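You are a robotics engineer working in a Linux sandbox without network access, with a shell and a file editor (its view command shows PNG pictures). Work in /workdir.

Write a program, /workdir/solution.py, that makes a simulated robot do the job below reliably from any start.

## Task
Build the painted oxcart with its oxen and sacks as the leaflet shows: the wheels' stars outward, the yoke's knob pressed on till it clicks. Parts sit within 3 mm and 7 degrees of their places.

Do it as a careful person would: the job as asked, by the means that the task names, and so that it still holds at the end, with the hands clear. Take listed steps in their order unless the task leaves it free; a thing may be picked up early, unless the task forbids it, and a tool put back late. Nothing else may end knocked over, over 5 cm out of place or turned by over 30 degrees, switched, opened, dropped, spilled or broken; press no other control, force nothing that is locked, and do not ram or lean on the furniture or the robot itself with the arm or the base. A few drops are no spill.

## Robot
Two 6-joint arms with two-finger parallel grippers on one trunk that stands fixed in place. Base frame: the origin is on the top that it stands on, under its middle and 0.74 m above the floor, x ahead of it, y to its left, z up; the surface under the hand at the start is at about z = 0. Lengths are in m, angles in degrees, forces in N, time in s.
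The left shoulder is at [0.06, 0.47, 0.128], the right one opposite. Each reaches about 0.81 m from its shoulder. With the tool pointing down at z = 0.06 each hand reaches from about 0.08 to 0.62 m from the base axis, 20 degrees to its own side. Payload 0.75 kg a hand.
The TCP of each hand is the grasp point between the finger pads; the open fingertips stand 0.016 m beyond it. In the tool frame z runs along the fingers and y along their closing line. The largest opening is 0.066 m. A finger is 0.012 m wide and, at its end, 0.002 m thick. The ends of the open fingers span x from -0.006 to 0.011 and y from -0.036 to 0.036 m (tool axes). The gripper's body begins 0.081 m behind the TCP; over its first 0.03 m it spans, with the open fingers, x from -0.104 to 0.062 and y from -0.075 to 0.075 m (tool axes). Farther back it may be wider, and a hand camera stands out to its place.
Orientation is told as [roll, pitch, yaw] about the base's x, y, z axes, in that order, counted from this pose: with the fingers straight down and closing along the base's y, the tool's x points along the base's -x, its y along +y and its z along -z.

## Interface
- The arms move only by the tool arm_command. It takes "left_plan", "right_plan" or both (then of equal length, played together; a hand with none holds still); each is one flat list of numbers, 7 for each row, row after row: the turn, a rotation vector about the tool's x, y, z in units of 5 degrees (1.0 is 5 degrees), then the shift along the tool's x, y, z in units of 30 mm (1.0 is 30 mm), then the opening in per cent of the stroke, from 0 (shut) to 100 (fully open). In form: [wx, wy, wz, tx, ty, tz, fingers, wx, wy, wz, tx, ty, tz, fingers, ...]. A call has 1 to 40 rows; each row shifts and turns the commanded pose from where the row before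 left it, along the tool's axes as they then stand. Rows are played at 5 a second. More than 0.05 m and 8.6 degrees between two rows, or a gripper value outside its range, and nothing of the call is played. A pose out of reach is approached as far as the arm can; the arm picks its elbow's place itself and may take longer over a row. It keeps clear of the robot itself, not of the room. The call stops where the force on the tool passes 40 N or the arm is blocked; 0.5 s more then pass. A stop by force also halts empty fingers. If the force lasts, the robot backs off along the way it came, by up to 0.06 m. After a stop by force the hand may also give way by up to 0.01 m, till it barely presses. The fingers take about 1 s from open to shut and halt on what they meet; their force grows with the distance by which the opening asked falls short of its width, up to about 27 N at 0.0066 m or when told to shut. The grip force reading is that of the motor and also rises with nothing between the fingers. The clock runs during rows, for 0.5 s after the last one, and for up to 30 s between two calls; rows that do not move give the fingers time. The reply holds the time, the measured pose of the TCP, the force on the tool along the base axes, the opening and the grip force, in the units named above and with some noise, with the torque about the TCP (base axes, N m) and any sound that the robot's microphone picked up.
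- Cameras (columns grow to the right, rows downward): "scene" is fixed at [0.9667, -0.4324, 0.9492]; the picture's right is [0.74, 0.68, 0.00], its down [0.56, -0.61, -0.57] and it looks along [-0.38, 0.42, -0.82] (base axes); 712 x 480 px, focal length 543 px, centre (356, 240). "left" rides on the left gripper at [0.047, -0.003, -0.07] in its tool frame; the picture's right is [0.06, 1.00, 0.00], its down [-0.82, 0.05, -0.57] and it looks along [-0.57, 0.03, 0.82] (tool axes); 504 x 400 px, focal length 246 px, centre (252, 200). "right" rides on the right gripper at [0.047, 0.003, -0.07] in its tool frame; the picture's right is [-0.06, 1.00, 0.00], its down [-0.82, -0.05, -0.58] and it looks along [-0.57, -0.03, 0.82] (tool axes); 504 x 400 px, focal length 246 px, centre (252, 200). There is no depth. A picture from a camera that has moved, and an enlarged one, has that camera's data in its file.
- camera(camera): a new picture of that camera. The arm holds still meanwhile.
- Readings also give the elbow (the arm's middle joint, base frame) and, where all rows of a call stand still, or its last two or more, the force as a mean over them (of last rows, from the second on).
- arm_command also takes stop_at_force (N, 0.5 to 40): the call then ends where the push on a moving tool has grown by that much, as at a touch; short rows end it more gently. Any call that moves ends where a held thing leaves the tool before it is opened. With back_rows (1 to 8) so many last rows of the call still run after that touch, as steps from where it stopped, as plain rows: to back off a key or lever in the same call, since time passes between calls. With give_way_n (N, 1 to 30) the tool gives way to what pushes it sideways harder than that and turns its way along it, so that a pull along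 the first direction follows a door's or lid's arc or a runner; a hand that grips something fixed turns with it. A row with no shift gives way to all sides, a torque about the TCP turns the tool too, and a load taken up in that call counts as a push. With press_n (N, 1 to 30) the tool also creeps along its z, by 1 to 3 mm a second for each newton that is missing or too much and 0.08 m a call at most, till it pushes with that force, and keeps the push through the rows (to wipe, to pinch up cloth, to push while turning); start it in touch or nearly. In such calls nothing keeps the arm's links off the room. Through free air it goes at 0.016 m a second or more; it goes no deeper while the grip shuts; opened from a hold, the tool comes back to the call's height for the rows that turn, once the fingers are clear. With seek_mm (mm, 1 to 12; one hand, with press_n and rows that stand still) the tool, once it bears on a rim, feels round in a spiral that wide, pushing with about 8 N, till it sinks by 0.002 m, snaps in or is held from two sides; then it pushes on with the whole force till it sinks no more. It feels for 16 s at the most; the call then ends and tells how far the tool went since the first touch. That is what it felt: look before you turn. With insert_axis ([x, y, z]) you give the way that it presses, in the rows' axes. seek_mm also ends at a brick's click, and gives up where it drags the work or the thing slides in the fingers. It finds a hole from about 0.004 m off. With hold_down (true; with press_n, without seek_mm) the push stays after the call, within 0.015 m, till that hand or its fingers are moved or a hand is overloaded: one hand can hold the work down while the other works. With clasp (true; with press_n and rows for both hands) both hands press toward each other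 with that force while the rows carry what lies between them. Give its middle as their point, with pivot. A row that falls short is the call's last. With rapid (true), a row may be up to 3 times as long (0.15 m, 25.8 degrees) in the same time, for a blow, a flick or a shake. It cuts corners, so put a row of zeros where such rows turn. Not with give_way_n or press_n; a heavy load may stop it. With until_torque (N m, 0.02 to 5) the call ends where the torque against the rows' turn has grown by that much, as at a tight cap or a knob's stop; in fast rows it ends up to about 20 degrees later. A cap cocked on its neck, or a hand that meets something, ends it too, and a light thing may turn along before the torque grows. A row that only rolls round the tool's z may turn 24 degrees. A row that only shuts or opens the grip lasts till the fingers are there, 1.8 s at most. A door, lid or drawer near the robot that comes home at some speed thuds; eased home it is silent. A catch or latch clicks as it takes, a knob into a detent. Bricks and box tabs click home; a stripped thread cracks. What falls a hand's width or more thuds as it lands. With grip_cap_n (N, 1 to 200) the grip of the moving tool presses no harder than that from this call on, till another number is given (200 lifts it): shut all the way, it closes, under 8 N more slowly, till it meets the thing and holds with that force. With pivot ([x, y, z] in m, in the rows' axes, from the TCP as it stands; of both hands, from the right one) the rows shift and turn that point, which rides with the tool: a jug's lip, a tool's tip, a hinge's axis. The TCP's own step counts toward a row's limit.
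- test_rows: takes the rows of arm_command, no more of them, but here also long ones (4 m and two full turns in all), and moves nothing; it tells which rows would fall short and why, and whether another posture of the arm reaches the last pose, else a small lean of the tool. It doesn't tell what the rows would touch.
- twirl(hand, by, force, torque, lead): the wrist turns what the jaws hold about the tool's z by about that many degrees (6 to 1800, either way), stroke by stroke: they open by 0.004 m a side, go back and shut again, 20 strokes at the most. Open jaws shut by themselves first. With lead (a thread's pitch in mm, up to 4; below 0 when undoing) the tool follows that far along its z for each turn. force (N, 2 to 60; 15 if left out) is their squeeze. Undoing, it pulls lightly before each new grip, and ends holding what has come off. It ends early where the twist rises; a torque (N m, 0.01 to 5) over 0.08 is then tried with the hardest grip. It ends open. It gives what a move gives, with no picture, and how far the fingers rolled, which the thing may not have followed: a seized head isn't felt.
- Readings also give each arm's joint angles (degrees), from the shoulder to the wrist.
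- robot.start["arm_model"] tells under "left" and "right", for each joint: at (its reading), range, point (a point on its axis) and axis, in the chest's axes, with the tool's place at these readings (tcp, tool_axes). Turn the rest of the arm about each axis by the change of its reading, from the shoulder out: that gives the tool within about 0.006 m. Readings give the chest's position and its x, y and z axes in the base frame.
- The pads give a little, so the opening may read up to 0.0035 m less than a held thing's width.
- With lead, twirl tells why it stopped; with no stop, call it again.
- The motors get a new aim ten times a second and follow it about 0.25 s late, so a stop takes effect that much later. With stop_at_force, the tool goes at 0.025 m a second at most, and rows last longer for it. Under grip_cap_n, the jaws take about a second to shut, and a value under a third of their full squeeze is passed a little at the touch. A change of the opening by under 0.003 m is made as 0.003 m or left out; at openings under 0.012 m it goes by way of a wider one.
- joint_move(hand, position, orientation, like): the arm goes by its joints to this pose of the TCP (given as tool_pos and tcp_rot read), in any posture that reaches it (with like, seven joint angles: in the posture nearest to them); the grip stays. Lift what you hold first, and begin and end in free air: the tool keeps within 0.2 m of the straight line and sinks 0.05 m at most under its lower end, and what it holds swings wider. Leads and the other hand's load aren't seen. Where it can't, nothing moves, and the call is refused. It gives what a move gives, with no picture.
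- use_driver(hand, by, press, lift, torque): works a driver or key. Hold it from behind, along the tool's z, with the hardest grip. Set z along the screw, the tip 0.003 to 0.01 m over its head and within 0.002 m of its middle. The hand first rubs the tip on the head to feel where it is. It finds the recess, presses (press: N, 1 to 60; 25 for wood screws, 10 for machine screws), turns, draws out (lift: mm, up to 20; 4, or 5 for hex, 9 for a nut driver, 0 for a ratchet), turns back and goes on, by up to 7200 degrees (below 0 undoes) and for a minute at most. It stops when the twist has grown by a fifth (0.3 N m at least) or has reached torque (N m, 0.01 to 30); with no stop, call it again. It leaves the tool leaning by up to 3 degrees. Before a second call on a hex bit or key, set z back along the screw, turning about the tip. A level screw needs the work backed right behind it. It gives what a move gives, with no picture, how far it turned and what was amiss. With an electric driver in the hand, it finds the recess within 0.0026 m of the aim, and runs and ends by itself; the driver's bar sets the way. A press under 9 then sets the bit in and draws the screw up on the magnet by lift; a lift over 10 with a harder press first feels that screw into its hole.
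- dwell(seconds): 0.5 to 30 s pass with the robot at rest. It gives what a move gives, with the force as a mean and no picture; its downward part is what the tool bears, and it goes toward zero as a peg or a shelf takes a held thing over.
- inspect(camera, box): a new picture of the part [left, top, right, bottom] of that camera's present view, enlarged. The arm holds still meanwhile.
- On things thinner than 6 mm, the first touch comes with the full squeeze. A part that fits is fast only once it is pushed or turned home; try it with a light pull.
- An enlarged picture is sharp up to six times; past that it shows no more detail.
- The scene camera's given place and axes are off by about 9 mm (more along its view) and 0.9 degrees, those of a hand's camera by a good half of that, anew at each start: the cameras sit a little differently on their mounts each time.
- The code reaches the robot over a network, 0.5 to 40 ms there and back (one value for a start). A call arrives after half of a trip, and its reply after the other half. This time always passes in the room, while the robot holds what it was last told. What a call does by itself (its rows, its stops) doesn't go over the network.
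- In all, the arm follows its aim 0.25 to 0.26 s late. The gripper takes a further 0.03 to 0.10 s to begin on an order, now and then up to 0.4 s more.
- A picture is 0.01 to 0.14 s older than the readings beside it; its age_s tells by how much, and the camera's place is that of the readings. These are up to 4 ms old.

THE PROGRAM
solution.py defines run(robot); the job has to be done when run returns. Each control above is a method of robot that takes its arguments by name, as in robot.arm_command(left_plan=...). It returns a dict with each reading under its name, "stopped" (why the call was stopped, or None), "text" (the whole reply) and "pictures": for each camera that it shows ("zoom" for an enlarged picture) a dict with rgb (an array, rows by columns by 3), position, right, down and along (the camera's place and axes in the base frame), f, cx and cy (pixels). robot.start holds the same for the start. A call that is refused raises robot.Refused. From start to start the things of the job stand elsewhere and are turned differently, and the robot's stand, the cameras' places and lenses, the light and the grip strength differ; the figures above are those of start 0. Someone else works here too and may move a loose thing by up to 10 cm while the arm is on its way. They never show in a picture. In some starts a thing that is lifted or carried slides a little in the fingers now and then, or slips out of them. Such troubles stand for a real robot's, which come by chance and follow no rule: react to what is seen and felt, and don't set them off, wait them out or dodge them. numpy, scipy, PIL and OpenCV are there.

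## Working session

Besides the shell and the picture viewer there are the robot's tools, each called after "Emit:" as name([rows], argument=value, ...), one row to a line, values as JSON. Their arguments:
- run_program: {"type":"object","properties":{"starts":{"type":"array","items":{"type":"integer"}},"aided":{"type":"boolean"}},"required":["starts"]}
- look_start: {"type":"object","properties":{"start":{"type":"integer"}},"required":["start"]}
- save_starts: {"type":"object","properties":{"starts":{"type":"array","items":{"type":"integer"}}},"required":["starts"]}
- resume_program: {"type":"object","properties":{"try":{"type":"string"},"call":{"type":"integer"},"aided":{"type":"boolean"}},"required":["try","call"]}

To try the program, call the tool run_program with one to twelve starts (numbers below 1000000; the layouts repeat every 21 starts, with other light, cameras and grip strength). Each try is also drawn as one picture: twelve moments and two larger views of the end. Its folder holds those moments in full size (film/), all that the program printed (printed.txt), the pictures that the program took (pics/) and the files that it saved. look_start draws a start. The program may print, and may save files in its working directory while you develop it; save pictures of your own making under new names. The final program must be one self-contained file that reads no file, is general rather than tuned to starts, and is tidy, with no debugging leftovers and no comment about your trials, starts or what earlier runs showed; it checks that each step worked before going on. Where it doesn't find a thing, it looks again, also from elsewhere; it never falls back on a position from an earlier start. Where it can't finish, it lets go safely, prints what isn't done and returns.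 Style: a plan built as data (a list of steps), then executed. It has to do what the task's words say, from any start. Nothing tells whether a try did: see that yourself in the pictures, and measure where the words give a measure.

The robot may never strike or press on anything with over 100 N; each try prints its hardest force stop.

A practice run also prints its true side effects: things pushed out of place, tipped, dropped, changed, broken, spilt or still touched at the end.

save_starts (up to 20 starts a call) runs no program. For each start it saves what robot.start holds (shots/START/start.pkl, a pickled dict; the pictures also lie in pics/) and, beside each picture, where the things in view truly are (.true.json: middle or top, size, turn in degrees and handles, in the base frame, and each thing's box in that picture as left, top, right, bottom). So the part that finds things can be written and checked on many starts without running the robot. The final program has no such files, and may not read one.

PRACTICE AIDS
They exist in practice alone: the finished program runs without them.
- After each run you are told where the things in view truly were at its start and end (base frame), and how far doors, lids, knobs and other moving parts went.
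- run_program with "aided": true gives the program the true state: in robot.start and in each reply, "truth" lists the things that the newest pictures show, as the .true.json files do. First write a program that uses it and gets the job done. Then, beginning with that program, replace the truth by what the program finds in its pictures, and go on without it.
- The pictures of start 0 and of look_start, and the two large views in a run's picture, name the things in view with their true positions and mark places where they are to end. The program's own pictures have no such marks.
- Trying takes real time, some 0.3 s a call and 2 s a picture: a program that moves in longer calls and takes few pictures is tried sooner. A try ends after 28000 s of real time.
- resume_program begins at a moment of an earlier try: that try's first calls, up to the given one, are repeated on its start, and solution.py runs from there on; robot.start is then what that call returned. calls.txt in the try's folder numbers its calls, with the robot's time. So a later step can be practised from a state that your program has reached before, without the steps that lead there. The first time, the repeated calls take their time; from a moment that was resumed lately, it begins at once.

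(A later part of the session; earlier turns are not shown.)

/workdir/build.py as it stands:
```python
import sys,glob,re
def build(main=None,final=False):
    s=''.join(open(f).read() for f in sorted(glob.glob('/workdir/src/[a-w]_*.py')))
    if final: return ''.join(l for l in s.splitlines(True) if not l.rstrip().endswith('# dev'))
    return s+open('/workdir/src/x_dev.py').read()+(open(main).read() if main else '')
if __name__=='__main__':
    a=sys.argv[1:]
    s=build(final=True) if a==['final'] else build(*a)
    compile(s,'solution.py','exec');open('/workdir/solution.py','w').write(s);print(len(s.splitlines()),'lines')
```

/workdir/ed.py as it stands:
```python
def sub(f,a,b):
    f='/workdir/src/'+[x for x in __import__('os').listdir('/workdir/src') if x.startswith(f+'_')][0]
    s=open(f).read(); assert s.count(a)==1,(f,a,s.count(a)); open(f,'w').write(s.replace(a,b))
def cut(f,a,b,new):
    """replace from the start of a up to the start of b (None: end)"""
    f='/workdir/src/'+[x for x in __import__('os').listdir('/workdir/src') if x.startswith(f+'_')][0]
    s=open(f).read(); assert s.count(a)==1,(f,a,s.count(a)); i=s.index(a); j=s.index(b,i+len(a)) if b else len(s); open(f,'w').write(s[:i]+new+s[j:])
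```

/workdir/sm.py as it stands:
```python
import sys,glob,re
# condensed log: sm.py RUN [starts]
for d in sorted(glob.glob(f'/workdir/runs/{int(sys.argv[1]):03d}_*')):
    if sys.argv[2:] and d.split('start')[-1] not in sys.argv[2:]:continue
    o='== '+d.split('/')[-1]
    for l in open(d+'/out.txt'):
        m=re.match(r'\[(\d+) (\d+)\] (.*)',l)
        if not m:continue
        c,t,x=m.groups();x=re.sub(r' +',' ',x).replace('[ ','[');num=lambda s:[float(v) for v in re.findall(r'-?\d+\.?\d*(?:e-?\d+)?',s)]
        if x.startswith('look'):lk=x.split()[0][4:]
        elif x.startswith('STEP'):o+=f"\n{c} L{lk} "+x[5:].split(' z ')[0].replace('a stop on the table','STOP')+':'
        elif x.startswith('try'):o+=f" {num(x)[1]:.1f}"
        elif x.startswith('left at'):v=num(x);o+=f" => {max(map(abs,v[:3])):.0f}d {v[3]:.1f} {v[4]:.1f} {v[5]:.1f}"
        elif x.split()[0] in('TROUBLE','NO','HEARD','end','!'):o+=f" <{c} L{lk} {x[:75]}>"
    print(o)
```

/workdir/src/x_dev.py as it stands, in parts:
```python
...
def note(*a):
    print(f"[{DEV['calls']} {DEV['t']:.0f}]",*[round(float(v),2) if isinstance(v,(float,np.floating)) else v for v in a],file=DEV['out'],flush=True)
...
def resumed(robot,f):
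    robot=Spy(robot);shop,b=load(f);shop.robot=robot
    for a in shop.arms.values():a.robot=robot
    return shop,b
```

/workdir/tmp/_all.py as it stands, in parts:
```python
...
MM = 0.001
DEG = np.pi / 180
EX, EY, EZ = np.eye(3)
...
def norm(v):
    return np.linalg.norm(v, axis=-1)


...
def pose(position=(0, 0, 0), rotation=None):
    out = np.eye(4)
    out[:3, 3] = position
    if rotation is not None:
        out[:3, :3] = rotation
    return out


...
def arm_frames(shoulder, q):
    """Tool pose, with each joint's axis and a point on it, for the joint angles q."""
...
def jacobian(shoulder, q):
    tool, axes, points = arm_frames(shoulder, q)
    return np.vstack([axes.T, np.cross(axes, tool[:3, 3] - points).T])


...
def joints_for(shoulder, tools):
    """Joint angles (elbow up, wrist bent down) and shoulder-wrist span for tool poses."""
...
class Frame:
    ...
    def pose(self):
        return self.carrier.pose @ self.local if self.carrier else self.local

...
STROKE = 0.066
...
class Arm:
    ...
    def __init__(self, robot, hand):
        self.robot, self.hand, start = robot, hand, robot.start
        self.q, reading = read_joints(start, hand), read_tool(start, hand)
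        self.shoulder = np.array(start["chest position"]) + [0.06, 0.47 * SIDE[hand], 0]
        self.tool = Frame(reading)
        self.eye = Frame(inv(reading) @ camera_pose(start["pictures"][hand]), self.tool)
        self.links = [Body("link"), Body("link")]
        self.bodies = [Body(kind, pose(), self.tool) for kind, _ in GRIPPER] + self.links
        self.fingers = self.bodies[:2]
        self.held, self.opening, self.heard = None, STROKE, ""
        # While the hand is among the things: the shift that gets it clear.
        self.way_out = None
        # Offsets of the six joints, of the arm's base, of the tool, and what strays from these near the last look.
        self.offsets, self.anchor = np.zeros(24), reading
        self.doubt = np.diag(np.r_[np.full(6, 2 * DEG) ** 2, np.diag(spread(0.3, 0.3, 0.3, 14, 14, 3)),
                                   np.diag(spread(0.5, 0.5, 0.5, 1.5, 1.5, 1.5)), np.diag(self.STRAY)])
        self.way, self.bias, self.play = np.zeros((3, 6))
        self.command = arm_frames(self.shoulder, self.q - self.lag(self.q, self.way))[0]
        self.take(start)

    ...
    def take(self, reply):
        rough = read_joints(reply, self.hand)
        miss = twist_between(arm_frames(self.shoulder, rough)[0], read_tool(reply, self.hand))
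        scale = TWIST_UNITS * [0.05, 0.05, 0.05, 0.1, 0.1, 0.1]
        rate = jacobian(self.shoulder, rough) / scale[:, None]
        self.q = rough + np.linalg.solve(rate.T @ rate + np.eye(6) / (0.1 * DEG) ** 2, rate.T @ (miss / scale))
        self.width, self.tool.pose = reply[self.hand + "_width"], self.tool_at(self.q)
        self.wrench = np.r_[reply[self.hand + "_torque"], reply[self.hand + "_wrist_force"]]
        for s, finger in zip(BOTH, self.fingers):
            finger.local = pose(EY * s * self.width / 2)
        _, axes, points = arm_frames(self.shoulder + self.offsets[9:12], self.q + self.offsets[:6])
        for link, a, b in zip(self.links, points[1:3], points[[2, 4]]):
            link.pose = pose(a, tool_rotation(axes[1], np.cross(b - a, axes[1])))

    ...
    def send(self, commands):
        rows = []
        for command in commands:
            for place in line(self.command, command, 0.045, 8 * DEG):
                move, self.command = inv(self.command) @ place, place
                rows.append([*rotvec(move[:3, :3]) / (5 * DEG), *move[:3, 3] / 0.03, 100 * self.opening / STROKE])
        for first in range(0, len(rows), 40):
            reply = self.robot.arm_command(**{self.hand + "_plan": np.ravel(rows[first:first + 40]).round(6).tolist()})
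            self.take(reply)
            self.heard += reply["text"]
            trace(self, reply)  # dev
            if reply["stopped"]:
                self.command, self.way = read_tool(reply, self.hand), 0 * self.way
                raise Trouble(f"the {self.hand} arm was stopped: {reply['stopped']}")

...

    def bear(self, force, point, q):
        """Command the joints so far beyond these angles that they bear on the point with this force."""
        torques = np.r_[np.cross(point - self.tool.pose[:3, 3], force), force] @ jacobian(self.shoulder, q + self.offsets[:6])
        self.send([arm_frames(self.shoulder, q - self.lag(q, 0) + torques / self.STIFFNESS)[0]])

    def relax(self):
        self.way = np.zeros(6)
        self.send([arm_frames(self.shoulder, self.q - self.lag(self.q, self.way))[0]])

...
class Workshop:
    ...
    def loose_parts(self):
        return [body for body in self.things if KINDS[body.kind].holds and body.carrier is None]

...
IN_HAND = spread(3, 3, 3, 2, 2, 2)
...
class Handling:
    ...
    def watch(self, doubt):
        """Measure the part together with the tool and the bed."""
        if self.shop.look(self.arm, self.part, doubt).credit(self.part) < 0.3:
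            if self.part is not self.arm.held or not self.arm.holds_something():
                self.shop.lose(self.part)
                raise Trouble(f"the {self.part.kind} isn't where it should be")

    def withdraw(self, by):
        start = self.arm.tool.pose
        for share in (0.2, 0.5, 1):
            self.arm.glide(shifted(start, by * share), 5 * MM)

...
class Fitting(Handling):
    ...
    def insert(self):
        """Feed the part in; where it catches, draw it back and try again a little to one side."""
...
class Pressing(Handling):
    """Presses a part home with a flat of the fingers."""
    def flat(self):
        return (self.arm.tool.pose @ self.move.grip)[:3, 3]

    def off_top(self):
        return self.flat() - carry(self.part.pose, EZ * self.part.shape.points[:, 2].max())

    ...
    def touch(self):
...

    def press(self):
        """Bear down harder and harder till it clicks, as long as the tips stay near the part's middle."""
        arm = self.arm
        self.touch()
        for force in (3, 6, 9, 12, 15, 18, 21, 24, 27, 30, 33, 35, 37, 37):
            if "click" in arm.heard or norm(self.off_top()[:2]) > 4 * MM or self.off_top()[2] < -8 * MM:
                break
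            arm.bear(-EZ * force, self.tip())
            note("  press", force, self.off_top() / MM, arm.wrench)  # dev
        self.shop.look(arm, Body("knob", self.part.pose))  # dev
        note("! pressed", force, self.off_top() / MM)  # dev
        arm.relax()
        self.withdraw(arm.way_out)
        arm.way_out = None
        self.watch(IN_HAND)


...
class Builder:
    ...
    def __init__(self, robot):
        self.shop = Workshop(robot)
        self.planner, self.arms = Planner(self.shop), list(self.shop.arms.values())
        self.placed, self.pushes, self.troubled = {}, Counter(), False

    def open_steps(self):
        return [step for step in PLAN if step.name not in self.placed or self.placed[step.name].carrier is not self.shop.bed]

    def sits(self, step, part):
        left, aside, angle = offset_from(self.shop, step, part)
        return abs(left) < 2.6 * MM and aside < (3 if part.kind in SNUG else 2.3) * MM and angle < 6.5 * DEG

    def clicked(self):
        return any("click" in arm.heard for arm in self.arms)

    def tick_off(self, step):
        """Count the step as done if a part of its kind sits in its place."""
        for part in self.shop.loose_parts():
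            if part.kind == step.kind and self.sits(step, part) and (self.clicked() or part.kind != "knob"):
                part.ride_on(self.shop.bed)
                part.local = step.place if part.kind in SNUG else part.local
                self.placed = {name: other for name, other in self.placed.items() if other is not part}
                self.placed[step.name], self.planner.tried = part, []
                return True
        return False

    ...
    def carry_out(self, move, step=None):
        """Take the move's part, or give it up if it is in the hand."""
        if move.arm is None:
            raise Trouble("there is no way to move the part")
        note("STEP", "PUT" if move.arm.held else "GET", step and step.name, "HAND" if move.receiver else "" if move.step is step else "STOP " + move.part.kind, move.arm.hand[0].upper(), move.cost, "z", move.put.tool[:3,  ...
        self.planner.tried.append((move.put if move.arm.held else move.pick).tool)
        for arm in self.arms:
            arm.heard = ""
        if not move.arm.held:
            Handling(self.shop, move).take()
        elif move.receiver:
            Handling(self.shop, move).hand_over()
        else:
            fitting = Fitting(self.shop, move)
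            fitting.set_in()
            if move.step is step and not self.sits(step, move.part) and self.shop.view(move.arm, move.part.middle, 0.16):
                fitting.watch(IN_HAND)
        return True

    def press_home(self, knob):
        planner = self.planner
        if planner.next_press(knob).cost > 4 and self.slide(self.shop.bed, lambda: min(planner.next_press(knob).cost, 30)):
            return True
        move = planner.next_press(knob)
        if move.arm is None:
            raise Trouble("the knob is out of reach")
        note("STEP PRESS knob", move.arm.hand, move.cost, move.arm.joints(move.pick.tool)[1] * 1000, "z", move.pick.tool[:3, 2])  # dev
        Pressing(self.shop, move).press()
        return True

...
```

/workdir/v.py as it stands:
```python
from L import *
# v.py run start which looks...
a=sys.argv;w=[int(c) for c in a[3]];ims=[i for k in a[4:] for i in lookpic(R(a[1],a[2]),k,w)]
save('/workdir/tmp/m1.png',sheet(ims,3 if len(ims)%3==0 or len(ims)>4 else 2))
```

```bash
cd /workdir && cat > tmp/ed1.py <<'EOF'
import sys;sys.path.insert(0,'/workdir')
from ed import *
cut('f','    def bear(self','    def relax','''    def bear(self, force, point):
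        """Add to the force with which this point of the tool bears; the shoulder first has to overcome its friction."""
        command, lever = joints_for(self.shoulder, self.command)[0], point - self.tool.pose[:3, 3]
        torques = np.r_[np.cross(lever, force), force] @ jacobian(self.shoulder, self.q)
        shares = [1, 1, 0.7, 1, 1, 1] if (command - self.q)[1] > 0.3 * DEG else [0, 1, 0, 0, 0, 0]
        self.send([arm_frames(self.shoulder, command + torques * shares / self.STIFFNESS)[0]])

''')
sub('f','self.held, self.opening, self.heard = None, STROKE, ""','self.held, self.opening, self.clicked = None, STROKE, False')
sub('f','            self.heard += reply["text"]\n','            self.clicked |= "click" in reply["text"] or "snap" in reply["text"]\n')
sub('f','''reply[self.hand + "_wrist_force"]]\n''','''reply[self.hand + "_wrist_force"]]  # dev\n''')
cut('j','    def press(self)',None,'''    def press(self, stride):
        """Bear down harder and harder till it clicks, as long as the flat stays on the part."""
        arm = self.arm
        self.touch()
        for _ in range(50 // stride):
            if arm.clicked or norm(self.off_top()) > 12 * MM:
                break
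            arm.bear(-EZ * stride, self.flat())
            note("  press", self.off_top() / MM, arm.wrench[3:])  # dev
        note("! pressed", arm.clicked, self.off_top() / MM, arm.wrench[3:])  # dev
        arm.relax()
        self.withdraw(arm.way_out)
        arm.way_out = None
        self.watch(IN_HAND)
''')
cut('k','    def clicked(self)','    def tick_off','')
sub('k','''        for part in self.shop.loose_parts():
            if part.kind == step.kind and self.sits(step, part) and (self.clicked() or part.kind != "knob"):''','''        fast = step.kind != "knob" or any(arm.clicked for arm in self.arms)
        for part in self.shop.loose_parts():
            if part.kind == step.kind and self.sits(step, part) and fast:''')
sub('k','arm.heard = ""','arm.clicked = False')
sub('k','''        Pressing(self.shop, move).press()
''','''        planner.tried.append(move.pick.tool)
        self.presses += 1
        Pressing(self.shop, move).press(min(2 + self.presses, 8))
''')
sub('k','self.placed, self.pushes, self.troubled = {}, Counter(), False','self.placed, self.pushes, self.presses, self.troubled = {}, Counter(), 0, False')
EOF
python3 tmp/ed1.py; grep -n "heard\|clicked" src/*.py | cut -c1-160
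./py sm.py 17 1 2 8 | sed 's/<[0-9]* L[0-9]* ! push \([a-z]*\)[^>]*>/<p\1>/g' | cut -c1-420 | head -70
```

```text
src/f_arm.py:32:        self.held, self.opening, self.clicked = None, STROKE, False
src/f_arm.py:118:            self.clicked |= "click" in reply["text"] or "snap" in reply["text"]
src/j_work.py:214:            if arm.clicked or norm(self.off_top()) > 12 * MM:
src/j_work.py:218:        note("! pressed", arm.clicked, self.off_top() / MM, arm.wrench[3:])  # dev
src/k_run.py:22:        fast = step.kind != "knob" or any(arm.clicked for arm in self.arms)
src/k_run.py:102:            arm.clicked = False
src/x_dev.py:13:            if 'heard' in r['text'] and k!='arm_command':note('HEARD',k,r.get('heard'))
src/x_dev.py:22:    if r['stopped'] or r.get('sound') or 'heard' in r['text']:note('HEARD',r['stopped'],[l for l in r['text'].splitlines() if 'heard' in l])
== 017_start1 <pleaflet> <pbed> <pbed>
200 L21 GET left wheel L 0.36:
219 L24 PUT left wheel L 0.29: 0.2 => 1d 0.9 0.2 1.4
271 L29 GET right wheel R 0.26:
290 L32 PUT right wheel R 0.4: 28.2 -0.7 => 0d 0.7 0.2 1.7
359 L38 GET left linchpin L 0.52:
381 L41 PUT left linchpin L 0.51: 9.3 <409 L44 TROUBLE the linchpin can't be set in from this grip>
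415 L44 PUT left linchpin L 1.24: 2.5 <464 L48 ! lost linchpin> <464 L48 TROUBLE the linchpin isn't where it should be>
480 L49 GET left linchpin L 1.66:
505 L52 PUT left linchpin L 1.25: 16.8 3.6 <546 L57 ! lost linchpin> <546 L57 TROUBLE the linchpin isn't where it should be>
562 L58 GET left linchpin L 6.48:
587 L61 PUT left linchpin L 2.22: -3.7 => 2d 0.0 -0.2 1.2
639 L65 GET right linchpin R 0.64:
661 L68 PUT right linchpin R 1.2: 14.3 16.5 22.3 17.8 4.1 <738 L76 ! lost linchpin> <738 L76 TROUBLE the linchpin isn't where it should be>
808 L80 GET right linchpin R 3.6: <808 L80 TROUBLE the right arm has no clear way>
816 L80 GET right linchpin R 4.6: <816 L80 TROUBLE the right arm has no clear way>
824 L80 GET right linchpin R 5.16: <824 L80 TROUBLE the right arm has no clear way>
831 L80 GET right linchpin R 5.6: <831 L80 TROUBLE the right arm has no clear way>
838 L80 GET right linchpin R 6.16: <838 L80 TROUBLE the right arm has no clear way>
846 L80 GET right linchpin R 6.6: <846 L80 TROUBLE the right arm has no clear way>
852 L80 GET right linchpin R 7.16: <852 L80 TROUBLE the right arm has no clear way>
858 L80 GET right linchpin R 7.6: <858 L80 TROUBLE the right arm has no clear way> <858 L80 ! crash Traceback (most recent call last):> <859 L80 end 1242.99>
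== 017_start2 <pleaflet> <pbed> <pbed>
193 L21 GET left wheel L 0.26:
216 L24 PUT left wheel L 0.22: 0.6 => 0d 0.7 0.5 1.8
265 L29 GET right wheel R 0.4:
284 L32 PUT right wheel R 0.55: 1.0 -0.1 => 0d 0.2 0.8 2.2
350 L38 GET left linchpin L 0.89:
375 L41 PUT left linchpin L 0.99: 10.3 <404 L44 HEARD stopped in row 15 (left hand): the held thing left the tool; the comm> <404 L44 TROUBLE the left arm was stopped: stopped in row 15 (left hand): the held t> <404 L44 ! lost linchpin> <418 L45 ! lost linchpin>
454 L47 GET left linchpin STOP linchpin R 11.15: <479 L50 TROUBLE there is no way to move the part> <482 L50 TROUBLE there is no way to move the part> <485 L50 TROUBLE there is no way to move the part> <488 L50 TROUBLE there is no way to move the part> <491 L50 TROUBLE there is no way to move the part> <494 L50 TROUBLE there is no way to move the part> <497 L50 TROUBLE there is no way to move the part> <500 L50 TROUB
== 017_start8 <pleaflet> <pleaflet> <pbed>
210 L21 GET left wheel R 1.51:
233 L24 PUT left wheel R 2.17: 2.2 1.6 0.9 => 0d -0.4 1.8 1.1
321 L31 GET right wheel L 0.33:
340 L34 PUT right wheel L 0.48: 33.4 35.2 36.1 1.1 => 0d -1.1 -1.1 2.7
425 L43 GET left linchpin STOP linchpin L 8.83: <447 L46 TROUBLE there is no way to move the part> <450 L46 TROUBLE there is no way to move the part> <453 L46 TROUBLE there is no way to move the part> <456 L46 TROUBLE there is no way to move the part> <459 L46 TROUBLE there is no way to move the part> <462 L46 TROUBLE there is no way to move the part> <465 L46 TROUBLE there is no way to move the part> <468 L46 TROUBL
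```

```bash
cd /workdir && cat src/c_parts.py && cat src/g_plan.py
```

```text
# ---------------------------------------------------------------- the kit and the gripper (mm)

FELT_TOP, PLATE_TOP, DECK_TOP = 10, 16, 92
AXLE_X, AXLE_Z, POLE_PIN_X = -75, 68, 115


def bed_pieces():
    pieces = [
        ("plate", bevelled(box(-153.9, 153.9, -87.9, 87.9, 0, 15.7), 1)), ("plain", post(AXLE_X, 0, 12, 15, 60)),
        ("red", box(-143.8, -6.2, -51, 51, 78.2, DECK_TOP)), ("yellow", box(-6.2, 126.9, -6, 6, 78.3, 89.9)),
        ("blue", box(-83.9, -66.1, -54.4, 54.4, 60.1, 78.2)), ("brass", post(POLE_PIN_X, 0, 3, 89.9, 101.5)),
        ("brass", turned([(101, 2.4), (109.4, 2.4), (111, 1.5)], (POLE_PIN_X, 0, 0), sides=12)),
        ("wood", turned([(-88.8, 6), (88.8, 6)], (AXLE_X, 0, AXLE_Z), axis=1))]
    for s in BOTH:
        pieces += [("hole", post(AXLE_X + a * 58, s * 40, 5.1, DECK_TOP, DECK_TOP + 0.02)) for a in BOTH]
        pieces += [("hole", turned([(5, 2.2), (6.01, 2.2)], (AXLE_X, s * 80, AXLE_Z), sides=12))]
        pieces += [("plate", box(x0, x1, s * y0, s * y1, 15, 21.5)) for x0, x1, y0, y1 in (
            (23.5, 116.5, 20.6, 24.3), (23.5, 116.5, 55.7, 59.4), (23.5, 27.5, 20.6, 59.4), (112.5, 116.5, 20.6, 59.4))]
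    return pieces


def tray_pieces(inward):
    pieces = [("felt", box(-69.0, 239.5, -104.6, 174.4, 0, FELT_TOP)), ("wood", box(-34.8, 34.8, -9.8, 9.8, 10, 22)),
              ("wood", box(-49.8, -30.2, 75.2, 124.8, 10, 22)), ("wood", box(-29.3, 29.3, -80.5, -59.5, 10, 31.0)),
              ("plain", box(-42, 42, -74, -66, 10, 18)), ("wood", turned([(10, 8.9), (28, 8.9)], (105, -70, 0)))]
    pieces += [("wood", turned([(10, 13.4), (24.5, 13.4)], (105, y, 0))) for y in (-10, 50)]
    return [(paint, points * [1, inward, 1]) for paint, points in pieces]


def racked_parts(inward):
    """The parts that a tray holds in its racks, with their places on it."""
    return [("side", flat_pose(0, 0, 0.01)), ("gate", flat_pose(-0.04, 0.1 * inward, 0.01, np.pi / 2)),
            ("wheel", pose((0, -0.0695 * inward, 0.061), tool_rotation(EZ, -inward * EY))),
            ("stake", flat_pose(0.105, -0.01 * inward, 0.024)), ("stake", flat_pose(0.105, 0.05 * inward, 0.024))]


def ox_pieces(hide):
    trunk = [(18.6, 65.0), (6.7, 73.5), (-56.35, 65.0), (-59.65, 48.55), (-52.35, 33.2), (-7, 28.9), (18.6, 34.15)]
    pieces = [(hide, sawn(trunk, 13.5)), (hide, sawn([(39.2, 66.3), (18.6, 65.0), (18.6, 36), (39.2, 49.55)], 8.5)),
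              (hide, sawn([(39.2, 68.55), (39.2, 48), (56.3, 40), (62.85, 46), (50.95, 68.55)], 9.9)),
              ("green", box(-57.7, 24.95, -14.3, 14.3, 0, 5.85))]
    for s in BOTH:
        pieces += [(hide, box(x - 4.7, x + 4.7, s * 4.6, s * 12.2, 5.85, 34)) for x in (10.75, -47.1)]
        pieces += [("horn", np.vstack([box(44, 50, s * 9, s * 10, 62, 68), box(45, 49, s * 18, s * 20, 67, 71),
                                       box(47, 49, s * 22, s * 23, 80, 81)]))]
    return pieces


def yoke_pieces():
    cuts = [(0, 0), (20.45, 0.15), (32.95, 5), (47.2, 5), (60.05, -0.15), (67, 2.1)]
    pieces = [("yellow" if i == 2 else "blue", sawn([(s * x, z + h) for x, z in cuts[i:i + 2] for h in (0, 11.85)], 6.5))
              for i in range(5) for s in BOTH]
    return pieces + [("blue", turned([(0, 9.45), (11.85, 9.45)])), ("hole", post(0, 0, 3.0, -0.02, 12.2))]


def panel_pieces(paint, half, inner, crest):
    """A painted border round a patterned field, under a curved crest."""
    outer = crest[0][0]
    return [("pattern", box(-inner, inner, -half, half, 5, 35.3)), (paint, box(-inner, inner, -half, half, 0, 5)),
            (paint, sawn(mirrored([(outer, 35.3), *crest]), half)),
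            *((paint, box(s * inner, s * outer, -half, half, 0, 35.3)) for s in BOTH)]


def finger_pieces(side):
    def slab(rows):
        return np.array([(x, side * y, z) for x, z, back in rows for y in (0.108 * (16 - z) - 0.1, back)])

    blade = [(-0.6, 16, 0.6), (9.4, 16, 0.6), (-18.7, -31.6, 21.7), (18.9, -31.6, 21.7),
             (-25.7, -50, 26.2), (22.6, -50, 26.2)]
    knuckle = [(16.7, -33.4, 22.2), (24.9, -40.4, 23.9), (27.4, -44.8, 24.9), (27.4, -49.8, 26.2),
               (22.9, -55.7, 26), (15, -55, 26)]
    return [("finger", slab(blade)), ("finger", slab(knuckle)), ("robot", box(-19, 19, side * 7, side * 25, -72, -50))]


PIECES = {
    "bed": bed_pieces(), "right tray": tray_pieces(1), "left tray": tray_pieces(-1),
    "leaflet": [("page", sawn([(0, 7), (-150, 266), (-153, 265), (-3, 6)], 210.5)),
                ("plain", sawn([(-250, 0), (-153, 260), (-4, 0)], 209))],
    "wheel": [("black", turned([(-3.95, 50.9), (3.95, 50.9)], sides=64)),
              ("red", turned([(-3.97, 50), (-3.95, 50)], sides=64)),
              ("star", turned([(3.95, 50), (3.97, 50)], sides=64)),
              ("blue", turned([(3.95, 10.35), (12.8, 10.35)])), ("hole", turned([(-4, 6.25), (12.82, 6.25)]))],
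    "linchpin": [("yellow", turned([(15.25, 6.2), (25.85, 6.2), (29, 2.6), (30, 1)])),
                 ("brass", turned([(0, 1.9), (15.25, 1.9)], sides=12))],
    "stake": [("green", post(0, 0, 4.05, 0, 51.75)), ("green", post(0, 0, 4.95, -11.45, 0))] + [
        ("green", np.vstack([box(2.8, 8.0, 2.8, 8.0, 0, 44.55), box(4.95, 8.0, 4.95, 8.0, 0, 49.75)]) * [a, b, 1])
        for a in BOTH for b in BOTH],
    "side": panel_pieces("red", 2.4, 45.4, [(52.85, 40.05), (49, 42.6), (27, 45.7), (0, 46.65)]),
    "gate": panel_pieces("blue", 2.4, 28.3, [(35.1, 44.0), (30, 51), (17, 57.95), (0, 60.55)]),
    "sack": [("tan", turned([(0, 17.9), (6, 23), (20, 23.85), (32, 23.85), (44, 20.65), (54, 8.65)])),
             ("tan", turned([(54, 6), (67.65, 12.5)], sides=12)),
             ("crimson", turned([(54.7, 8.75), (58.6, 8.75)], sides=12)),
             ("green", turned([(15.95, 23.85), (19.6, 23.85)])), ("green", turned([(23.7, 23.85), (27.4, 23.85)]))],
    "white ox": ox_pieces("white"), "black ox": ox_pieces("black"), "yoke": yoke_pieces(),
    "knob": [("crimson", turned([(0, 7.7), (9.45, 7.7)])),
             ("crimson", turned([(9.45, 7.4), (15.0, 7.4), (16.5, 0.25)])),
             ("hole", turned([(-0.02, 3), (0, 3)], sides=12))],
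    "finger 1": finger_pieces(1), "finger -1": finger_pieces(-1),
    "palm": [("robot", box(-20, 20, -75, 75, -100, -70)), ("robot", box(-32, 32, -30, 30, -210, -95)),
             ("robot", box(-104, -30, -25, 25, -145, -88))],
    "lens": [("robot", sawn([(39, -72), (51, -60), (63, -72), (51, -85), (20, -83), (20, -74)], 11))],
    "work space": [("plain", box(-165, 165, -135, 135, 0, 200))],
    "link": [("robot", box(-35, 335, -30, 30, -30, 30))]}
PIECES.update({f"full {hand} tray": tray_pieces(-side) + [
    (paint, carry(place, points * MM) / MM) for kind, place in racked_parts(-side) for paint, points in PIECES[kind]]
    for hand, side in SIDE.items()})
SHAPES = {name: Shape(pieces) for name, pieces in PIECES.items()}

# A hold is a point to pinch, the line that the jaws close along, the width there, a cost, and the
# angles by which the tapering fingers may lean on the part.
Hold = namedtuple("Hold", "point closing width cost leans", defaults=((0, -5, 5),))
# A kind has a telling paint, a symmetry about its z (0: round), the sides it may rest on, and holds.
Kind = namedtuple("Kind", "paint fold rests holds", defaults=((),))
UPRIGHT = (0, 0, -1)
OXEN = ("white ox", "black ox")
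OX_RESTS = (UPRIGHT, (0, 1, -0.1), (0, -1, -0.1))
OX_HOLDS = (Hold((7, 0, 58), EY, 27, 0.5), Hold((-15, 0, 56), EY, 27, 0), Hold((-36, 0, 54), EY, 27, 1),
            Hold((-15, 7, 50), EZ, 41, 1), Hold((-15, -7, 50), EZ, 41, 1))
KINDS = {
    "bed": Kind("red", 1, (UPRIGHT,)), "leaflet": Kind("page", 1, (UPRIGHT,)),
    **{name: Kind("felt", 1, (UPRIGHT,)) for name in SHAPES if name.endswith("tray")},
    "wheel": Kind("black", 0, (UPRIGHT, (0.22, 0, 0.98), (1, 0, 0)),
                  (Hold((34, 0, 0), EZ, 8, 0), Hold((0, 0, 10), EX, 21, 4, (0,)))),
    "linchpin": Kind("yellow", 0, (UPRIGHT, (1, 0, -0.12)),
                     (Hold((0, 0, 21.5), EX, 12, 0, (0,)), Hold((0, 2, 21.5), EX, 12, 2, (0,)))),
    "stake": Kind("green", 4, (UPRIGHT, (1, 0, 0)),
                  (Hold((0, 0, 25), EX, 16, 0), Hold((0, 0, 39), EX, 16, 0.3), Hold((0, 0, 6), EX, 16, 2, (0,)))),
    "side": Kind("red", 2, (UPRIGHT, (0, 1, 0)),
                 (Hold((0, 0, 33), EY, 4.6, 0), Hold((28, 0, 33), EY, 4.6, 2), Hold((0, 2.2, 23.4), EZ, 47, 2, (0,)))),
    "gate": Kind("blue", 2, (UPRIGHT, (0, 1, 0)),
                 (Hold((0, 0, 42), EY, 4.6, 0), Hold((0, 0, 52), EY, 4.6, 0.7), Hold((20, 0, 46), EY, 4.6, 2),
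                  Hold((24, 0, 12), EY, 4.6, 2, (0,)), Hold((0, 2.2, 30.2), EZ, 60, 2, (0,)))),
    "sack": Kind("tan", 0, (UPRIGHT, (1, 0, 0)), (Hold((0, 0, 59), EX, 22, 0, (0,)), Hold((0, 0, 28), EX, 47, 0, (0,)))),
    "white ox": Kind("white", 1, OX_RESTS, OX_HOLDS), "black ox": Kind("black", 1, OX_RESTS, OX_HOLDS),
    "yoke": Kind("blue", 2, (UPRIGHT, (0, 1, 0), (0, 0, 1)),
                 (*(Hold((0, 0, 7.5), rot(EZ * turn * DEG) @ EY, 19, abs(turn) / 40) for turn in (0, -20, 20)),
                  Hold((22, 0, 8), EY, 13, 2), Hold((40, 0, 11), EY, 13, 3), Hold((40, 0, 11), EZ, 12, 3))),
    "knob": Kind("crimson", 0, (UPRIGHT, (1, 0, 0), (0, 0, 1)),
                 (Hold((0, 0, 8.5), EX, 15.3, 0, (0,)), Hold((0, 2.5, 8.5), EX, 15.3, 2.5, (0,))))}


def nearest_twin(kind, place, like):
    """Of the poses that look the same as place, the one that is turned most like the other."""
    m, fold = place[:3, :3].T @ like[:3, :3], KINDS[kind].fold
    turn = np.arctan2(m[1, 0] - m[0, 1], m[0, 0] + m[1, 1])
    return place @ flat_pose(0, 0, 0, turn - wrap(turn * fold) / fold if fold else turn)


def mismatch(kind, a, b):
    """Distance and angle between two poses of a kind of thing."""
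    middle = pose(SHAPES[kind].middle)
    return gap_between(nearest_twin(kind, a, b) @ middle, b @ middle)


# ---------------------------------------------------------------- the plan

# Each step sets a kind of part at a place on the bed. The part goes in along way; it meets its seat
# depth mm before it is home, and comes straight from lead mm before that.
Step = namedtuple("Step", "name kind place way depth lead")


def standing(name, kind, x, y, z, yaw, depth, lead):
    return Step(name, kind, flat_pose(x * MM, y * MM, z * MM, yaw * DEG), -EZ, depth * MM, lead * MM)


PLAN = [
    *(Step(f"{side} wheel", "wheel", pose(np.array([AXLE_X, s * 59.2, AXLE_Z]) * MM, tool_rotation(EZ, s * EY)),
           -s * EY, 33.6 * MM, 14 * MM) for side, s in SIDE.items()),
    *(standing(f"{side} linchpin", "linchpin", AXLE_X, s * 80, 59, 0, 15, 16) for side, s in SIDE.items()),
    *(standing(f"{end} {side} stake", "stake", AXLE_X + e * 58, s * 40, DECK_TOP, 0, 12, 16)
      for end, e in (("front", 1), ("rear", -1)) for side, s in SIDE.items()),
    *(standing(f"{side} side", "side", AXLE_X, s * 40, DECK_TOP, 0, 53, 16) for side, s in SIDE.items()),
    standing("front gate", "gate", AXLE_X + 58, 0, DECK_TOP, 90, 53, 16),
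    standing("rear gate", "gate", AXLE_X - 58, 0, DECK_TOP, 90, 53, 16),
    standing("front sack", "sack", AXLE_X + 27, 0, DECK_TOP, 0, 0, 75),
    standing("rear sack", "sack", AXLE_X - 27, 0, DECK_TOP, 0, 0, 75),
    standing("white ox", "white ox", 86.6, -40, PLATE_TOP, 0, 6, 25),
    standing("black ox", "black ox", 86.6, 40, PLATE_TOP, 0, 6, 25),
    standing("yoke", "yoke", POLE_PIN_X, 0, 90, 90, 21, 16),
    standing("knob", "knob", POLE_PIN_X, 0, 102, 0, 9, 16)]


# ---------------------------------------------------------------- planning grips and ways

PICK_GAP, RELEASE_GAP, STAND_OFF, LIFT = 7 * MM, 4 * MM, 45 * MM, 35 * MM
LONGEST_SPAN = 0.596
SIGHT = unit([-0.45, 0, 0.9])
# Ways to raise the arm for a journey: degrees at the shoulder, and at the elbow to draw the hand in as well.
RAISES = ((0, 0), (3, 0), (8, 8), (7, 0), (18, 16), (15, 0), (25, 0), (38, 0))

# A stance is where a tool stands, how wide its jaws are open and the way that it can come and leave by.
Stance = namedtuple("Stance", "cost tool opening way_out")


@lru_cache(maxsize=None)
def gripper_cloud():
    """Points on the gripper, closer together near the tips; how each moves with the jaws; the margin it needs."""
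    rows = []
    for kind, side in GRIPPER:
        points = SHAPES[kind].skin(2 * MM if side else 6 * MM)
        away = points - PINCH - 25 * MM * EZ
        cells = (8 * np.c_[unit(away), np.log(norm(away))]).round()
        points = points[np.unique(cells, axis=0, return_index=True)[1]]
        rows.append(np.c_[points, np.full(len(points), side / 2)])
    rows = np.random.default_rng(0).permutation(np.vstack(rows))
    return rows[:, :3], np.outer(rows[:, 3], EY), 0.04 * norm(rows[:, :3] - PINCH)


def carry_all(poses, points):
    return points @ np.swapaxes(poses[..., :3, :3], -1, -2) + poses[..., None, :3, 3]


def shift_all(poses, by):
    poses = poses.copy()
    poses[..., :3, 3] += by
    return poses


def room_for(tools, openings, bodies, every=1, far=0.016):
    """How far the gripper stays clear of everything at each of these poses."""
    points, slides, margins = (v[::every] for v in gripper_cloud())
    points = carry_all(tools, points + np.multiply.outer(openings, slides))
    return (clearance(points, bodies, far) - margins).min(-1)


def links_clear(arm, tools, bodies):
    """Whether upper arm and forearm keep off everything with the tool at each of these poses."""
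    q, shoulder = arm.joints(tools)[0] + arm.offsets[:6], arm.shoulder + arm.offsets[9:12]
    pitch = q[:, 1] + UPPER_BEND
    elbow = shoulder + UPPER_ARM * np.c_[np.sin(pitch) * np.cos(q[:, 0]), np.sin(pitch) * np.sin(q[:, 0]), np.cos(pitch)]
    points = np.r_[np.linspace(shoulder, elbow, 9)[3:], np.linspace(elbow, tools[:, :3, 3] - WRIST * tools[:, :3, 2], 9)]
    return clearance(points, bodies, 0.05).min(0) > 0.04


def strain(arm, tools):
    """How awkward each tool pose is for the arm; endless where it is out of reach."""
    q, span = arm.joints(tools)
    cost = ((np.maximum(span - 0.53, 0) / 0.035) ** 3 + (np.maximum(35 * DEG - q[..., 4], 0) / 0.2) ** 2
            + 0.25 * q[..., 3] ** 2 + 0.08 * q[..., 5] ** 2 + 0.8 * (1 + tools[..., 2, 2])
            + (np.maximum(tools[..., 2, :3] @ SIGHT + 0.3, 0) / 0.35) ** 2)
    return np.where((span < LONGEST_SPAN) & ((q > JOINT_LOW) & (q < JOINT_HIGH)).all(-1), cost, np.inf)


@lru_cache(maxsize=None)
def grips_for(kind):
    """All ways to pinch a kind of part: tool poses in the part's frame, widths and costs."""
    grips = []
    for hold in KINDS[kind].holds:
        for flip, angle, lean in itertools.product(BOTH, range(0, 360, 10), hold.leans):
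            approach = rot(hold.closing * angle * DEG)[abs(hold.closing).argmin()]
            turn = tool_rotation(flip * hold.closing, approach) @ rot(EX * lean * DEG)
            grips.append((pose(np.array(hold.point) * MM - turn @ PINCH, turn), hold.width * MM, hold.cost + abs(lean) / 8))
    tools, widths, costs = map(np.array, zip(*grips))
    points, slides, _ = gripper_cloud()
    points = carry_all(tools, points + np.multiply.outer(widths, slides))
    fits = SHAPES[kind].clearance(points.reshape(-1, 3), MM).reshape(len(tools), -1).min(1) > -2.5 * MM
    return tools[fits], widths[fits], costs[fits]


def twins(kind, place, count=36):
    """Poses that look the same as the given one; of a round thing, this many."""
    count = KINDS[kind].fold or count
    return place @ np.array([flat_pose(0, 0, 0, 2 * np.pi * k / count) for k in range(count)])


def landings(kind, place):
    """The poses in which a part may be let go at a place: an ox set on an edge of its base rocks upright."""
    if kind not in OXEN:
        return twins(kind, place)
    tips = [(pose(EY * -np.sign(angle) * 14 * MM), rot(EX * angle * DEG)) for angle in (0, -6, 6, -12, 12)]
    return place @ np.array([edge @ pose(rotation=turn) @ inv(edge) for edge, turn in tips])


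def stances(arm, places, grips, openings, lead, bodies, askew=()):
    """The best stance for each grip on a part at any of these places, as {number of the grip: stance}.

    The part is to be moved by lead from there. Where the shutting jaws can turn the part straight, they may
    stand askew: by pairs of a turn about the vertical and a lean (degrees).
    """
    exact, tools, costs = places[None] @ grips[:, None] @ pose(PINCH), [], []
    for turn, lean in ((0, 0), *askew):
        tool = exact.copy()
        tool[..., :3, :3] = rot(EZ * turn * DEG) @ exact[..., :3, :3] @ rot(EX * lean * DEG)
        tools.append(tool @ pose(-PINCH))
        costs.append(0.7 * strain(arm, tools[-1]) + 0.3 * strain(arm, shift_all(tools[-1], lead)) + (turn ** 2 + lean ** 2) / 250)
    tipping = 40 * (1 - places[:, :3, 2] @ places[0, :3, 2])
    tools, costs = np.concatenate(tools, 1), np.concatenate(costs + tipping, 1)
    usable = np.isfinite(costs)
    usable[usable] = links_clear(arm, tools[usable], bodies)
    numbers, tools, costs = np.nonzero(usable)[0], tools[usable], costs[usable]
    for every in (40, 8, 1):
        room = room_for(tools, openings[numbers], bodies, every)
        numbers, tools, costs, room = (v[room > 0.5 * MM] for v in (numbers, tools, costs, room))
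    costs = costs + (np.maximum(5 * MM - room, 0) / (3 * MM)) ** 2
    order = np.lexsort((costs, numbers))
    order = order[np.arange(len(order)) - np.searchsorted(numbers[order], numbers[order]) < 2]
    numbers, tools, costs, room = (v[order] for v in (numbers, tools, costs, room))
    found = {}
    for upward in (0.5, 0, 1):
        ways = unit(upward * EZ - (1 - upward) * tools[:, :3, 2])
        passing = np.array([shift_all(tools, ways * STAND_OFF * part) for part in (0.2, 0.45, 0.7, 1)])
        left = room_for(passing, openings[numbers], bodies, 3).min(0)
        totals = costs + 0.1 * strain(arm, passing[-1]) + (np.maximum(np.minimum(room, 5 * MM) - left, 0) / (2 * MM)) ** 2
        for number, total, tool, way, spare in zip(numbers, totals, tools, ways, left):
            if spare > 0.5 * MM and total < (found[number].cost - 0.1 if number in found else np.inf):
                found[number] = Stance(total, tool, openings[number], way)
    return found


def joint_line(a, b):
    count = 1 + int(norm((b - a) / [3.2, 3.2, 4.5, 7, 6, 7]) / DEG)
    return np.linspace(a, b, count + 1)[1:]


def route(arm, goal, bodies):
    """Joint angles that lead to the goal's: clear of the things on the way, but with a load low near the table's edge."""
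    load = carry(arm.held.local, arm.held.shape.skin(8 * MM)) if arm.held else PINCH[None]

    def room_along(tools):
        return np.minimum(room_for(tools, arm.width, bodies, 4, 0.035), clearance(carry_all(tools, load), bodies, 0.03).min(1))

    best, least = (np.inf, None), min(0, room_along(arm.tool.pose[None])[0] - MM)
    for raises in sorted(itertools.product(RAISES, repeat=2), key=lambda pair: pair[0][0] + pair[1][0]):
        cost = (raises[0][0] + raises[1][0]) / 30
        if cost >= best[0]:
            break
        high = [q + np.array([0, -min(lift * DEG, max(q[1] - JOINT_LOW[1], 0)), fold * DEG, 0, 0, 0])
                for q, (lift, fold) in zip((arm.q, goal), raises)]
        corners = [arm.q, *high, goal]
        path = np.vstack([joint_line(a, b) for a, b in zip(corners, corners[1:]) if (a != b).any()] or [goal])
        tools = np.array([arm.tool_at(q) for q in np.vstack([path, (path[1:] + path[:-1]) / 2])])
        room = room_along(tools)
        cost += np.sum((np.maximum(0.025 - room, 0) / 0.015) ** 4)
        if arm.held:
            cost += np.clip((tools[:, 0, 3] - 0.5) / 0.15, 0, 1) ** 2 @ tools[:, 2, 3]
        if cost < best[0] and room.min() > least and links_clear(arm, tools[len(path):], bodies)[2:-2].all():
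            best = cost, path
    if best[1] is None:
        raise Trouble(f"the {arm.hand} arm has no clear way")
    return best[1]


def pointing_at(point, ahead, rolls):
    """Tool poses from all sides above that bring a point of the tool's frame to the given one."""
    turns = [rot(EZ * heading * DEG) @ rot(-EY * tilt * DEG) @ DOWN @ rot(EZ * roll * DEG)
             for heading, tilt, roll in itertools.product(range(0, 360, 20), range(5, 70, 12), rolls)]
    return np.array([pose(point - turn @ ahead, turn) for turn in turns])


def viewpoints(arm, point, distance, bodies):
    """Tool poses from which the hand's camera has a clear view of the point, the easiest first."""
    tools = pointing_at(point, SIGHT * distance + arm.eye.local[:3, 3], (0, 180))
    costs = strain(arm, tools) + 3 * (1 + tools[:, 2, :3] @ SIGHT)
    tools = tools[np.argsort(costs)[:np.isfinite(costs).sum()]]
    tools = tools[links_clear(arm, tools, bodies)]
    lines = point - np.multiply.outer(np.linspace(0.03, distance, 20), tools[:, :3, :3] @ SIGHT)
    return tools[(room_for(tools, STROKE, bodies, 4, 0.045) > 0.03) & (clearance(lines, bodies, MM).min(0) > 0)]
```

```bash
cd /workdir && cat tmp/e9.py && cat > tmp/r2.py <<'EOF'
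def run(robot):
    shop,b=resumed(robot,'/workdir/runs/017_start4/at2002.pkl')
    b.presses=0
    for a in b.arms:a.clicked=False
    b.build()
    print([s.name for s in b.open_steps()])
    print(open('out.txt').read()[-2500:])
EOF
python3 build.py tmp/r2.py
```

```text
_run=run
def run(robot):
    import traceback
    robot=Spy(robot);made=[];init=Builder.__init__
    Builder.__init__=lambda s,r:(made.append(s),init(s,r))[1]
    try:_run(robot)
    except Exception: note('! crash',traceback.format_exc());print(traceback.format_exc()[-300:])
    shop=made[0].shop;dump('end',shop,shop.shoot('scene',shop.bed.middle,.16),DEV['truth']);note('end',time.time()-DEV['t0'])
2242 lines
```

Emit:
resume_program(try="runs/017_start4", call=2002, aided=true)

```text
start 4: the program ran to its end; ended at 1936 s after 103 calls; force stops 2, the hardest at 50 N; side effects: none; picture: runs/026_start4/film.png
truly, at the start (base frame, m): oxcart bed middle [0.476, 0.036, 0.056], turned 87.0 degrees; oxcart wheel middle [0.399, -0.365, 0.061], turned -88.0 degrees; linchpin middle [0.337, -0.318, 0.025], turned -94.0 degrees; grooved stake middle [0.5, -0.296, 0.045], turned 93.0 degrees; grooved stake middle [0.497, -0.236, 0.045], turned 93.0 degrees; cart side middle [0.395, -0.291, 0.034], turned -177.0 degrees; cart gate middle [0.35, -0.194, 0.04], turned 93.0 degrees; toy coffee sack middle [0.436, -0.209, 0.044], turned 37.0 degrees; white ox middle [0.573, -0.159, 0.05], turned -169.0 degrees; oxcart wheel middle [0.408, 0.457, 0.061], turned -83.0 degrees; linchpin middle [0.635, 0.279, 0.025], turned -167.0 degrees; grooved stake middle [0.521, 0.407, 0.045], turned 97.0 degrees; grooved stake middle [0.528, 0.348, 0.045], turned 97.0 degrees; cart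 side middle [0.418, 0.384, 0.034], turned -173.0 degrees; cart gate middle [0.39, 0.28, 0.04], turned 97.0 degrees; toy coffee sack middle [0.464, 0.317, 0.044], turned 94.0 degrees
truly, at the end (base frame, m): oxcart bed middle [0.419, 0.016, 0.056], turned 86.0 degrees; oxcart wheel middle [0.34, -0.042, 0.068], turned 176.0 degrees; linchpin middle [0.339, -0.058, 0.074], turned -87.0 degrees; grooved stake middle [0.399, -0.022, 0.112], turned 174.0 degrees; grooved stake middle [0.284, -0.015, 0.112], turned 175.0 degrees; cart side middle [0.342, -0.019, 0.116], turned -4.0 degrees; cart gate middle [0.286, 0.026, 0.122], turned 86.0 degrees; toy coffee sack middle [0.317, 0.023, 0.126], turned 53.0 degrees; white ox middle [0.504, -0.029, 0.057], turned 87.0 degrees; grooved stake middle [0.405, 0.058, 0.112], turned -4.0 degrees; grooved stake middle [0.289, 0.065, 0.112], turned -4.0 degrees; cart side middle [0.346, 0.061, 0.116], turned 176.0 degrees; cart gate middle [0.402, 0.018, 0.122], turned 86.0 degrees; toy coffee sack middle [0.373, 0.019, 0.126], turned 72.0 degrees; black ox middle [0.509, 0.05, 0.057], turned 86.0 degrees; ox yoke middle [0.533, 0.009, 0.099], turned 83.0 degrees
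d in row 1 (left hand): the force on the tool passed its limit at 47 N (the readings are from after the stop); the commanded pose is now the measured one []
[32 1858] TROUBLE the left arm was stopped: stopped in row 1 (left hand): the force on the tool passed its limit at 47 N (the readings are from after the stop); the commanded pose is now the measured one
[40 1861] STEP PRESS knob right 1.31 537.38 z [ 0.16  0.92 -0.36]
[46 1876] track bed [0.68 0.65 0.68] [ 0.48 -0.12 -1.13]
[46 1876] look3 right dtool [-0.11 -0.04  0.14 -0.39 -0.2  -0.73] share 0.88 0.88 knob 0.59/0.00
[47 1879]   touch [ 2.12  2.97 26.5 ]
[48 1881]   touch [ 0.45  0.81 12.65]
[52 1881] look4 right dtool [-0.03  0.02 -0.01 -0.62 -0.25 -0.01] share 0.89 0.91 knob 0.50/0.00
[53 1883]   touch [ 0.12 -0.55  5.81]
[54 1884]   touch [-0.05  0.08  3.55]
[55 1884]   touch [0.05 0.28 3.15]
[56 1885] HEARD None ['heard: snap']
[56 1885]   press [ 0.69 -0.05  1.29] [-7.1 -5.9  4.7]
[56 1885] ! pressed True [ 0.69 -0.05  1.29] [-7.1 -5.9  4.7]
[64 1890] track bed [0.62 0.65 0.59] [ 0.46 -0.35 -0.94]
[64 1890] look5 right dtool [-0.04 -0.05  0.11  0.68  0.04 -0.18] share 0.84 0.86 knob 0.56/0.00
[67 1890] track bed [0.64 0.61 0.64] [ 0.42 -0.39 -0.91]
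[67 1890] STEP PRESS knob left 2.26 540.96 z [ 0.08 -0.93 -0.36]
[73 1907] look6 left dtool [ 0.47  0.37 -0.14 -0.55 -0.87 -1.26] share 0.57 0.84 knob 0.85/0.79
[74 1911]   touch [ 2.52 -0.32 36.08]
[75 1913]   touch [ 2.34  0.15 19.15]
[79 1913] look7 left dtool [ 0.04  0.18 -0.06 -0.13  0.1  -0.2 ] share 0.5 0.85 knob 0.79/0.79
[80 1916]   touch [ 1.34  0.24 10.19]
[81 1917]   touch [0.42 0.13 4.78]
[82 1918]   touch [-0.32  0.1  -0.22]
[83 1918]   press [-0.24 -0.28 -1.3 ] [-10.9   6.7   5.6]
[84 1919]   press [-0.16 -0.28 -1.42] [-8.   6.6 10.6]
[85 1920]   press [ 0.01 -0.28 -1.51] [-9.2  6.5 13.6]
[86 1921]   press [ 0.28 -0.11 -1.42] [-2.7  4.2 21.4]
[87 1921]   press [ 0.3  -0.21 -1.42] [ 7.5 -2.1 26.3]
[88 1922]   press [ 0.42 -0.13 -1.62] [-9.8  9.7 27.5]
[89 1923]   press [ 0.54 -0.11 -1.62] [-3.4  6.1 34.5]
[90 1924]   press [ 0.78 -0.16 -1.81] [-3.3  5.7 37.6]
[91 1925] HEARD stopped in row 1 (left hand): the force on the tool passed its limit at 50 N (the readings are from after the stop); the commanded pose is now the measured one []
[91 1925] TROUBLE the left arm was stopped: stopped in row 1 (left hand): the force on the tool passed its limit at 50 N (the readings are from after the stop); the commanded pose is now the measured one
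```

```bash
cd /workdir && head -c 2600 runs/026_start4/out.txt; head -3 runs/026_start4/printed.txt | cut -c1-200; grep -n "heard" runs/026_start4/calls.txt | tail; tail -n +2045 runs/026_start4/calls.txt | head -16 | cut -c1-260; ./py v.py 26 4 23 2 3 4 5 6
```

```text
[3 0] STEP PRESS knob left 1.28 528.47 z [ 0.16 -0.92 -0.36]
[8 1838] look1 left dtool [ 0.03  0.13 -0.01 -0.03  1.79  0.72] share 0.79 0.88 knob 0.57/0.82
[9 1842]   touch [ 1.12  1.25 21.34]
[10 1843]   touch [ 1.94  1.41 11.2 ]
[14 1843] look2 left dtool [-0.25 -0.09  0.02 -0.12 -0.45 -0.54] share 0.74 0.88 knob 0.65/0.82
[15 1845]   touch [1.43 2.1  5.19]
[16 1846]   touch [1.18 0.94 3.34]
[17 1846]   touch [1.12 0.34 3.35]
[18 1847]   press [0.33 0.03 0.59] [-7.8  5.7  4.4]
[19 1848]   press [ 1.06 -0.88  0.38] [-11.6   9.9   4.8]
[20 1849]   press [ 1.31 -1.61  0.49] [1.7 1.1 7.3]
[21 1849]   press [ 1.55 -1.93  0.28] [-8.3  8.  10.7]
[22 1850]   press [ 1.54 -2.02  0.08] [-7.9  7.  12.5]
[23 1851]   press [ 1.53 -2.01  0.08] [-9.5  9.8 15.5]
[24 1852]   press [ 1.62 -1.99  0.07] [-10.6  10.6  19.6]
[25 1852]   press [ 1.61 -2.01 -0.03] [-8.6  7.2 19.6]
[26 1853]   press [ 1.73 -1.91 -0.41] [ 0.5  3.4 25.9]
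[27 1854]   press [ 1.71 -1.82 -0.81] [-5.5  6.6 26.4]
[28 1854]   press [ 1.85 -1.72 -0.91] [-4.5  5.5 27.7]
[29 1855]   press [ 1.87 -1.72 -0.91] [ 6.   1.1 33.8]
[30 1856]   press [ 1.99 -1.94 -0.91] [ 1.3  3.9 36.5]
[31 1857]   press [ 2.12 -1.86 -1.01] [-3.6  7.8 39. ]
[32 1858] HEARD stopped in row 1 (left hand): the force on the tool passed its limit at 47 N (the readings are from after the stop); the commanded pose is now the measured one []
[32 1858] TROUBLE the left arm was stopped: stopped in row 1 (left hand): the force on the tool passed its limit at 47 N (the readings are from after the stop); the commanded pose is now the measured one
[40 1861] STEP PRESS knob right 1.31 537.38 z [ 0.16  0.92 -0.36]
[46 1876] track bed [0.68 0.65 0.68] [ 0.48 -0.12 -1.13]
[46 1876] look3 right dtool [-0.11 -0.04  0.14 -0.39 -0.2  -0.73] share 0.88 0.88 knob 0.59/0.00
[47 1879]   touch [ 2.12  2.97 26.5 ]
[48 1881]   touch [ 0.45  0.81 12.65]
[52 1881] look4 right dtool [-0.03  0.02 -0.01 -0.62 -0.25 -0.01] share 0.89 0.91 knob 0.50/0.00
[53 1883]   touch [ 0.12 -0.55  5.81]
[54 1884]   touch [-0.05  0.08  3.55]
[55 1884]   touch [0.05 0.28 3.15]
[56 1885] HEARD None ['heard: snap']
[56 1885]   press [ 0.69 -0.05  1.29] [-7.1 -5.9  4.7]
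[56 1885] ! pressed True [ 0.69 -0.05  1.29] [-7.1 -5.9  4.7]
[64 1890] track bed [0.62 0.65 0.59] [ 0.46 -0.35 -0.94]
[64 1890] look5 right dtool [-0.04 -0.05  0.11  0.68  0.04 -0.18] share 0.84 0.86 knob 0.56/0.00
[67 1890] track bed [0.64 0.61 0.64] [ 0.42 -0.39 -0.91]
[67 1890] STEP PRESS knob left 2.26 540.96 z [ 0.08 -0.93 -0.36]
[73 1907] look6 left dtool [ 0.47  0.37 -0.14 -0.55 -0.87 -1.26] share 0.57 0.84 []
ed in row 1 (left hand): the force on the tool passed its limit at 47 N (the readings are from after the stop); the commanded pose is now the measured one []
[32 1858] TROUBLE the left arm was stopped: stopped in row 1 (left hand): the force on the tool passed its limit at 47 N (the readings are from after the stop); the commanded pose is now the measured 
2045 1876.4 s inspect
2046 1876.4 s camera
2047 1876.5 s inspect
2048 1876.5 s inspect
2049 1879.1 s arm_command
2050 1880.8 s arm_command
2051 1880.8 s inspect
2052 1880.9 s camera
2053 1880.9 s inspect
2054 1880.9 s inspect
2055 1883.0 s arm_command
2056 1883.7 s arm_command
2057 1884.5 s arm_command
2058 1885.2 s arm_command
2059 1886.0 s arm_command
2060 1887.1 s arm_command
```

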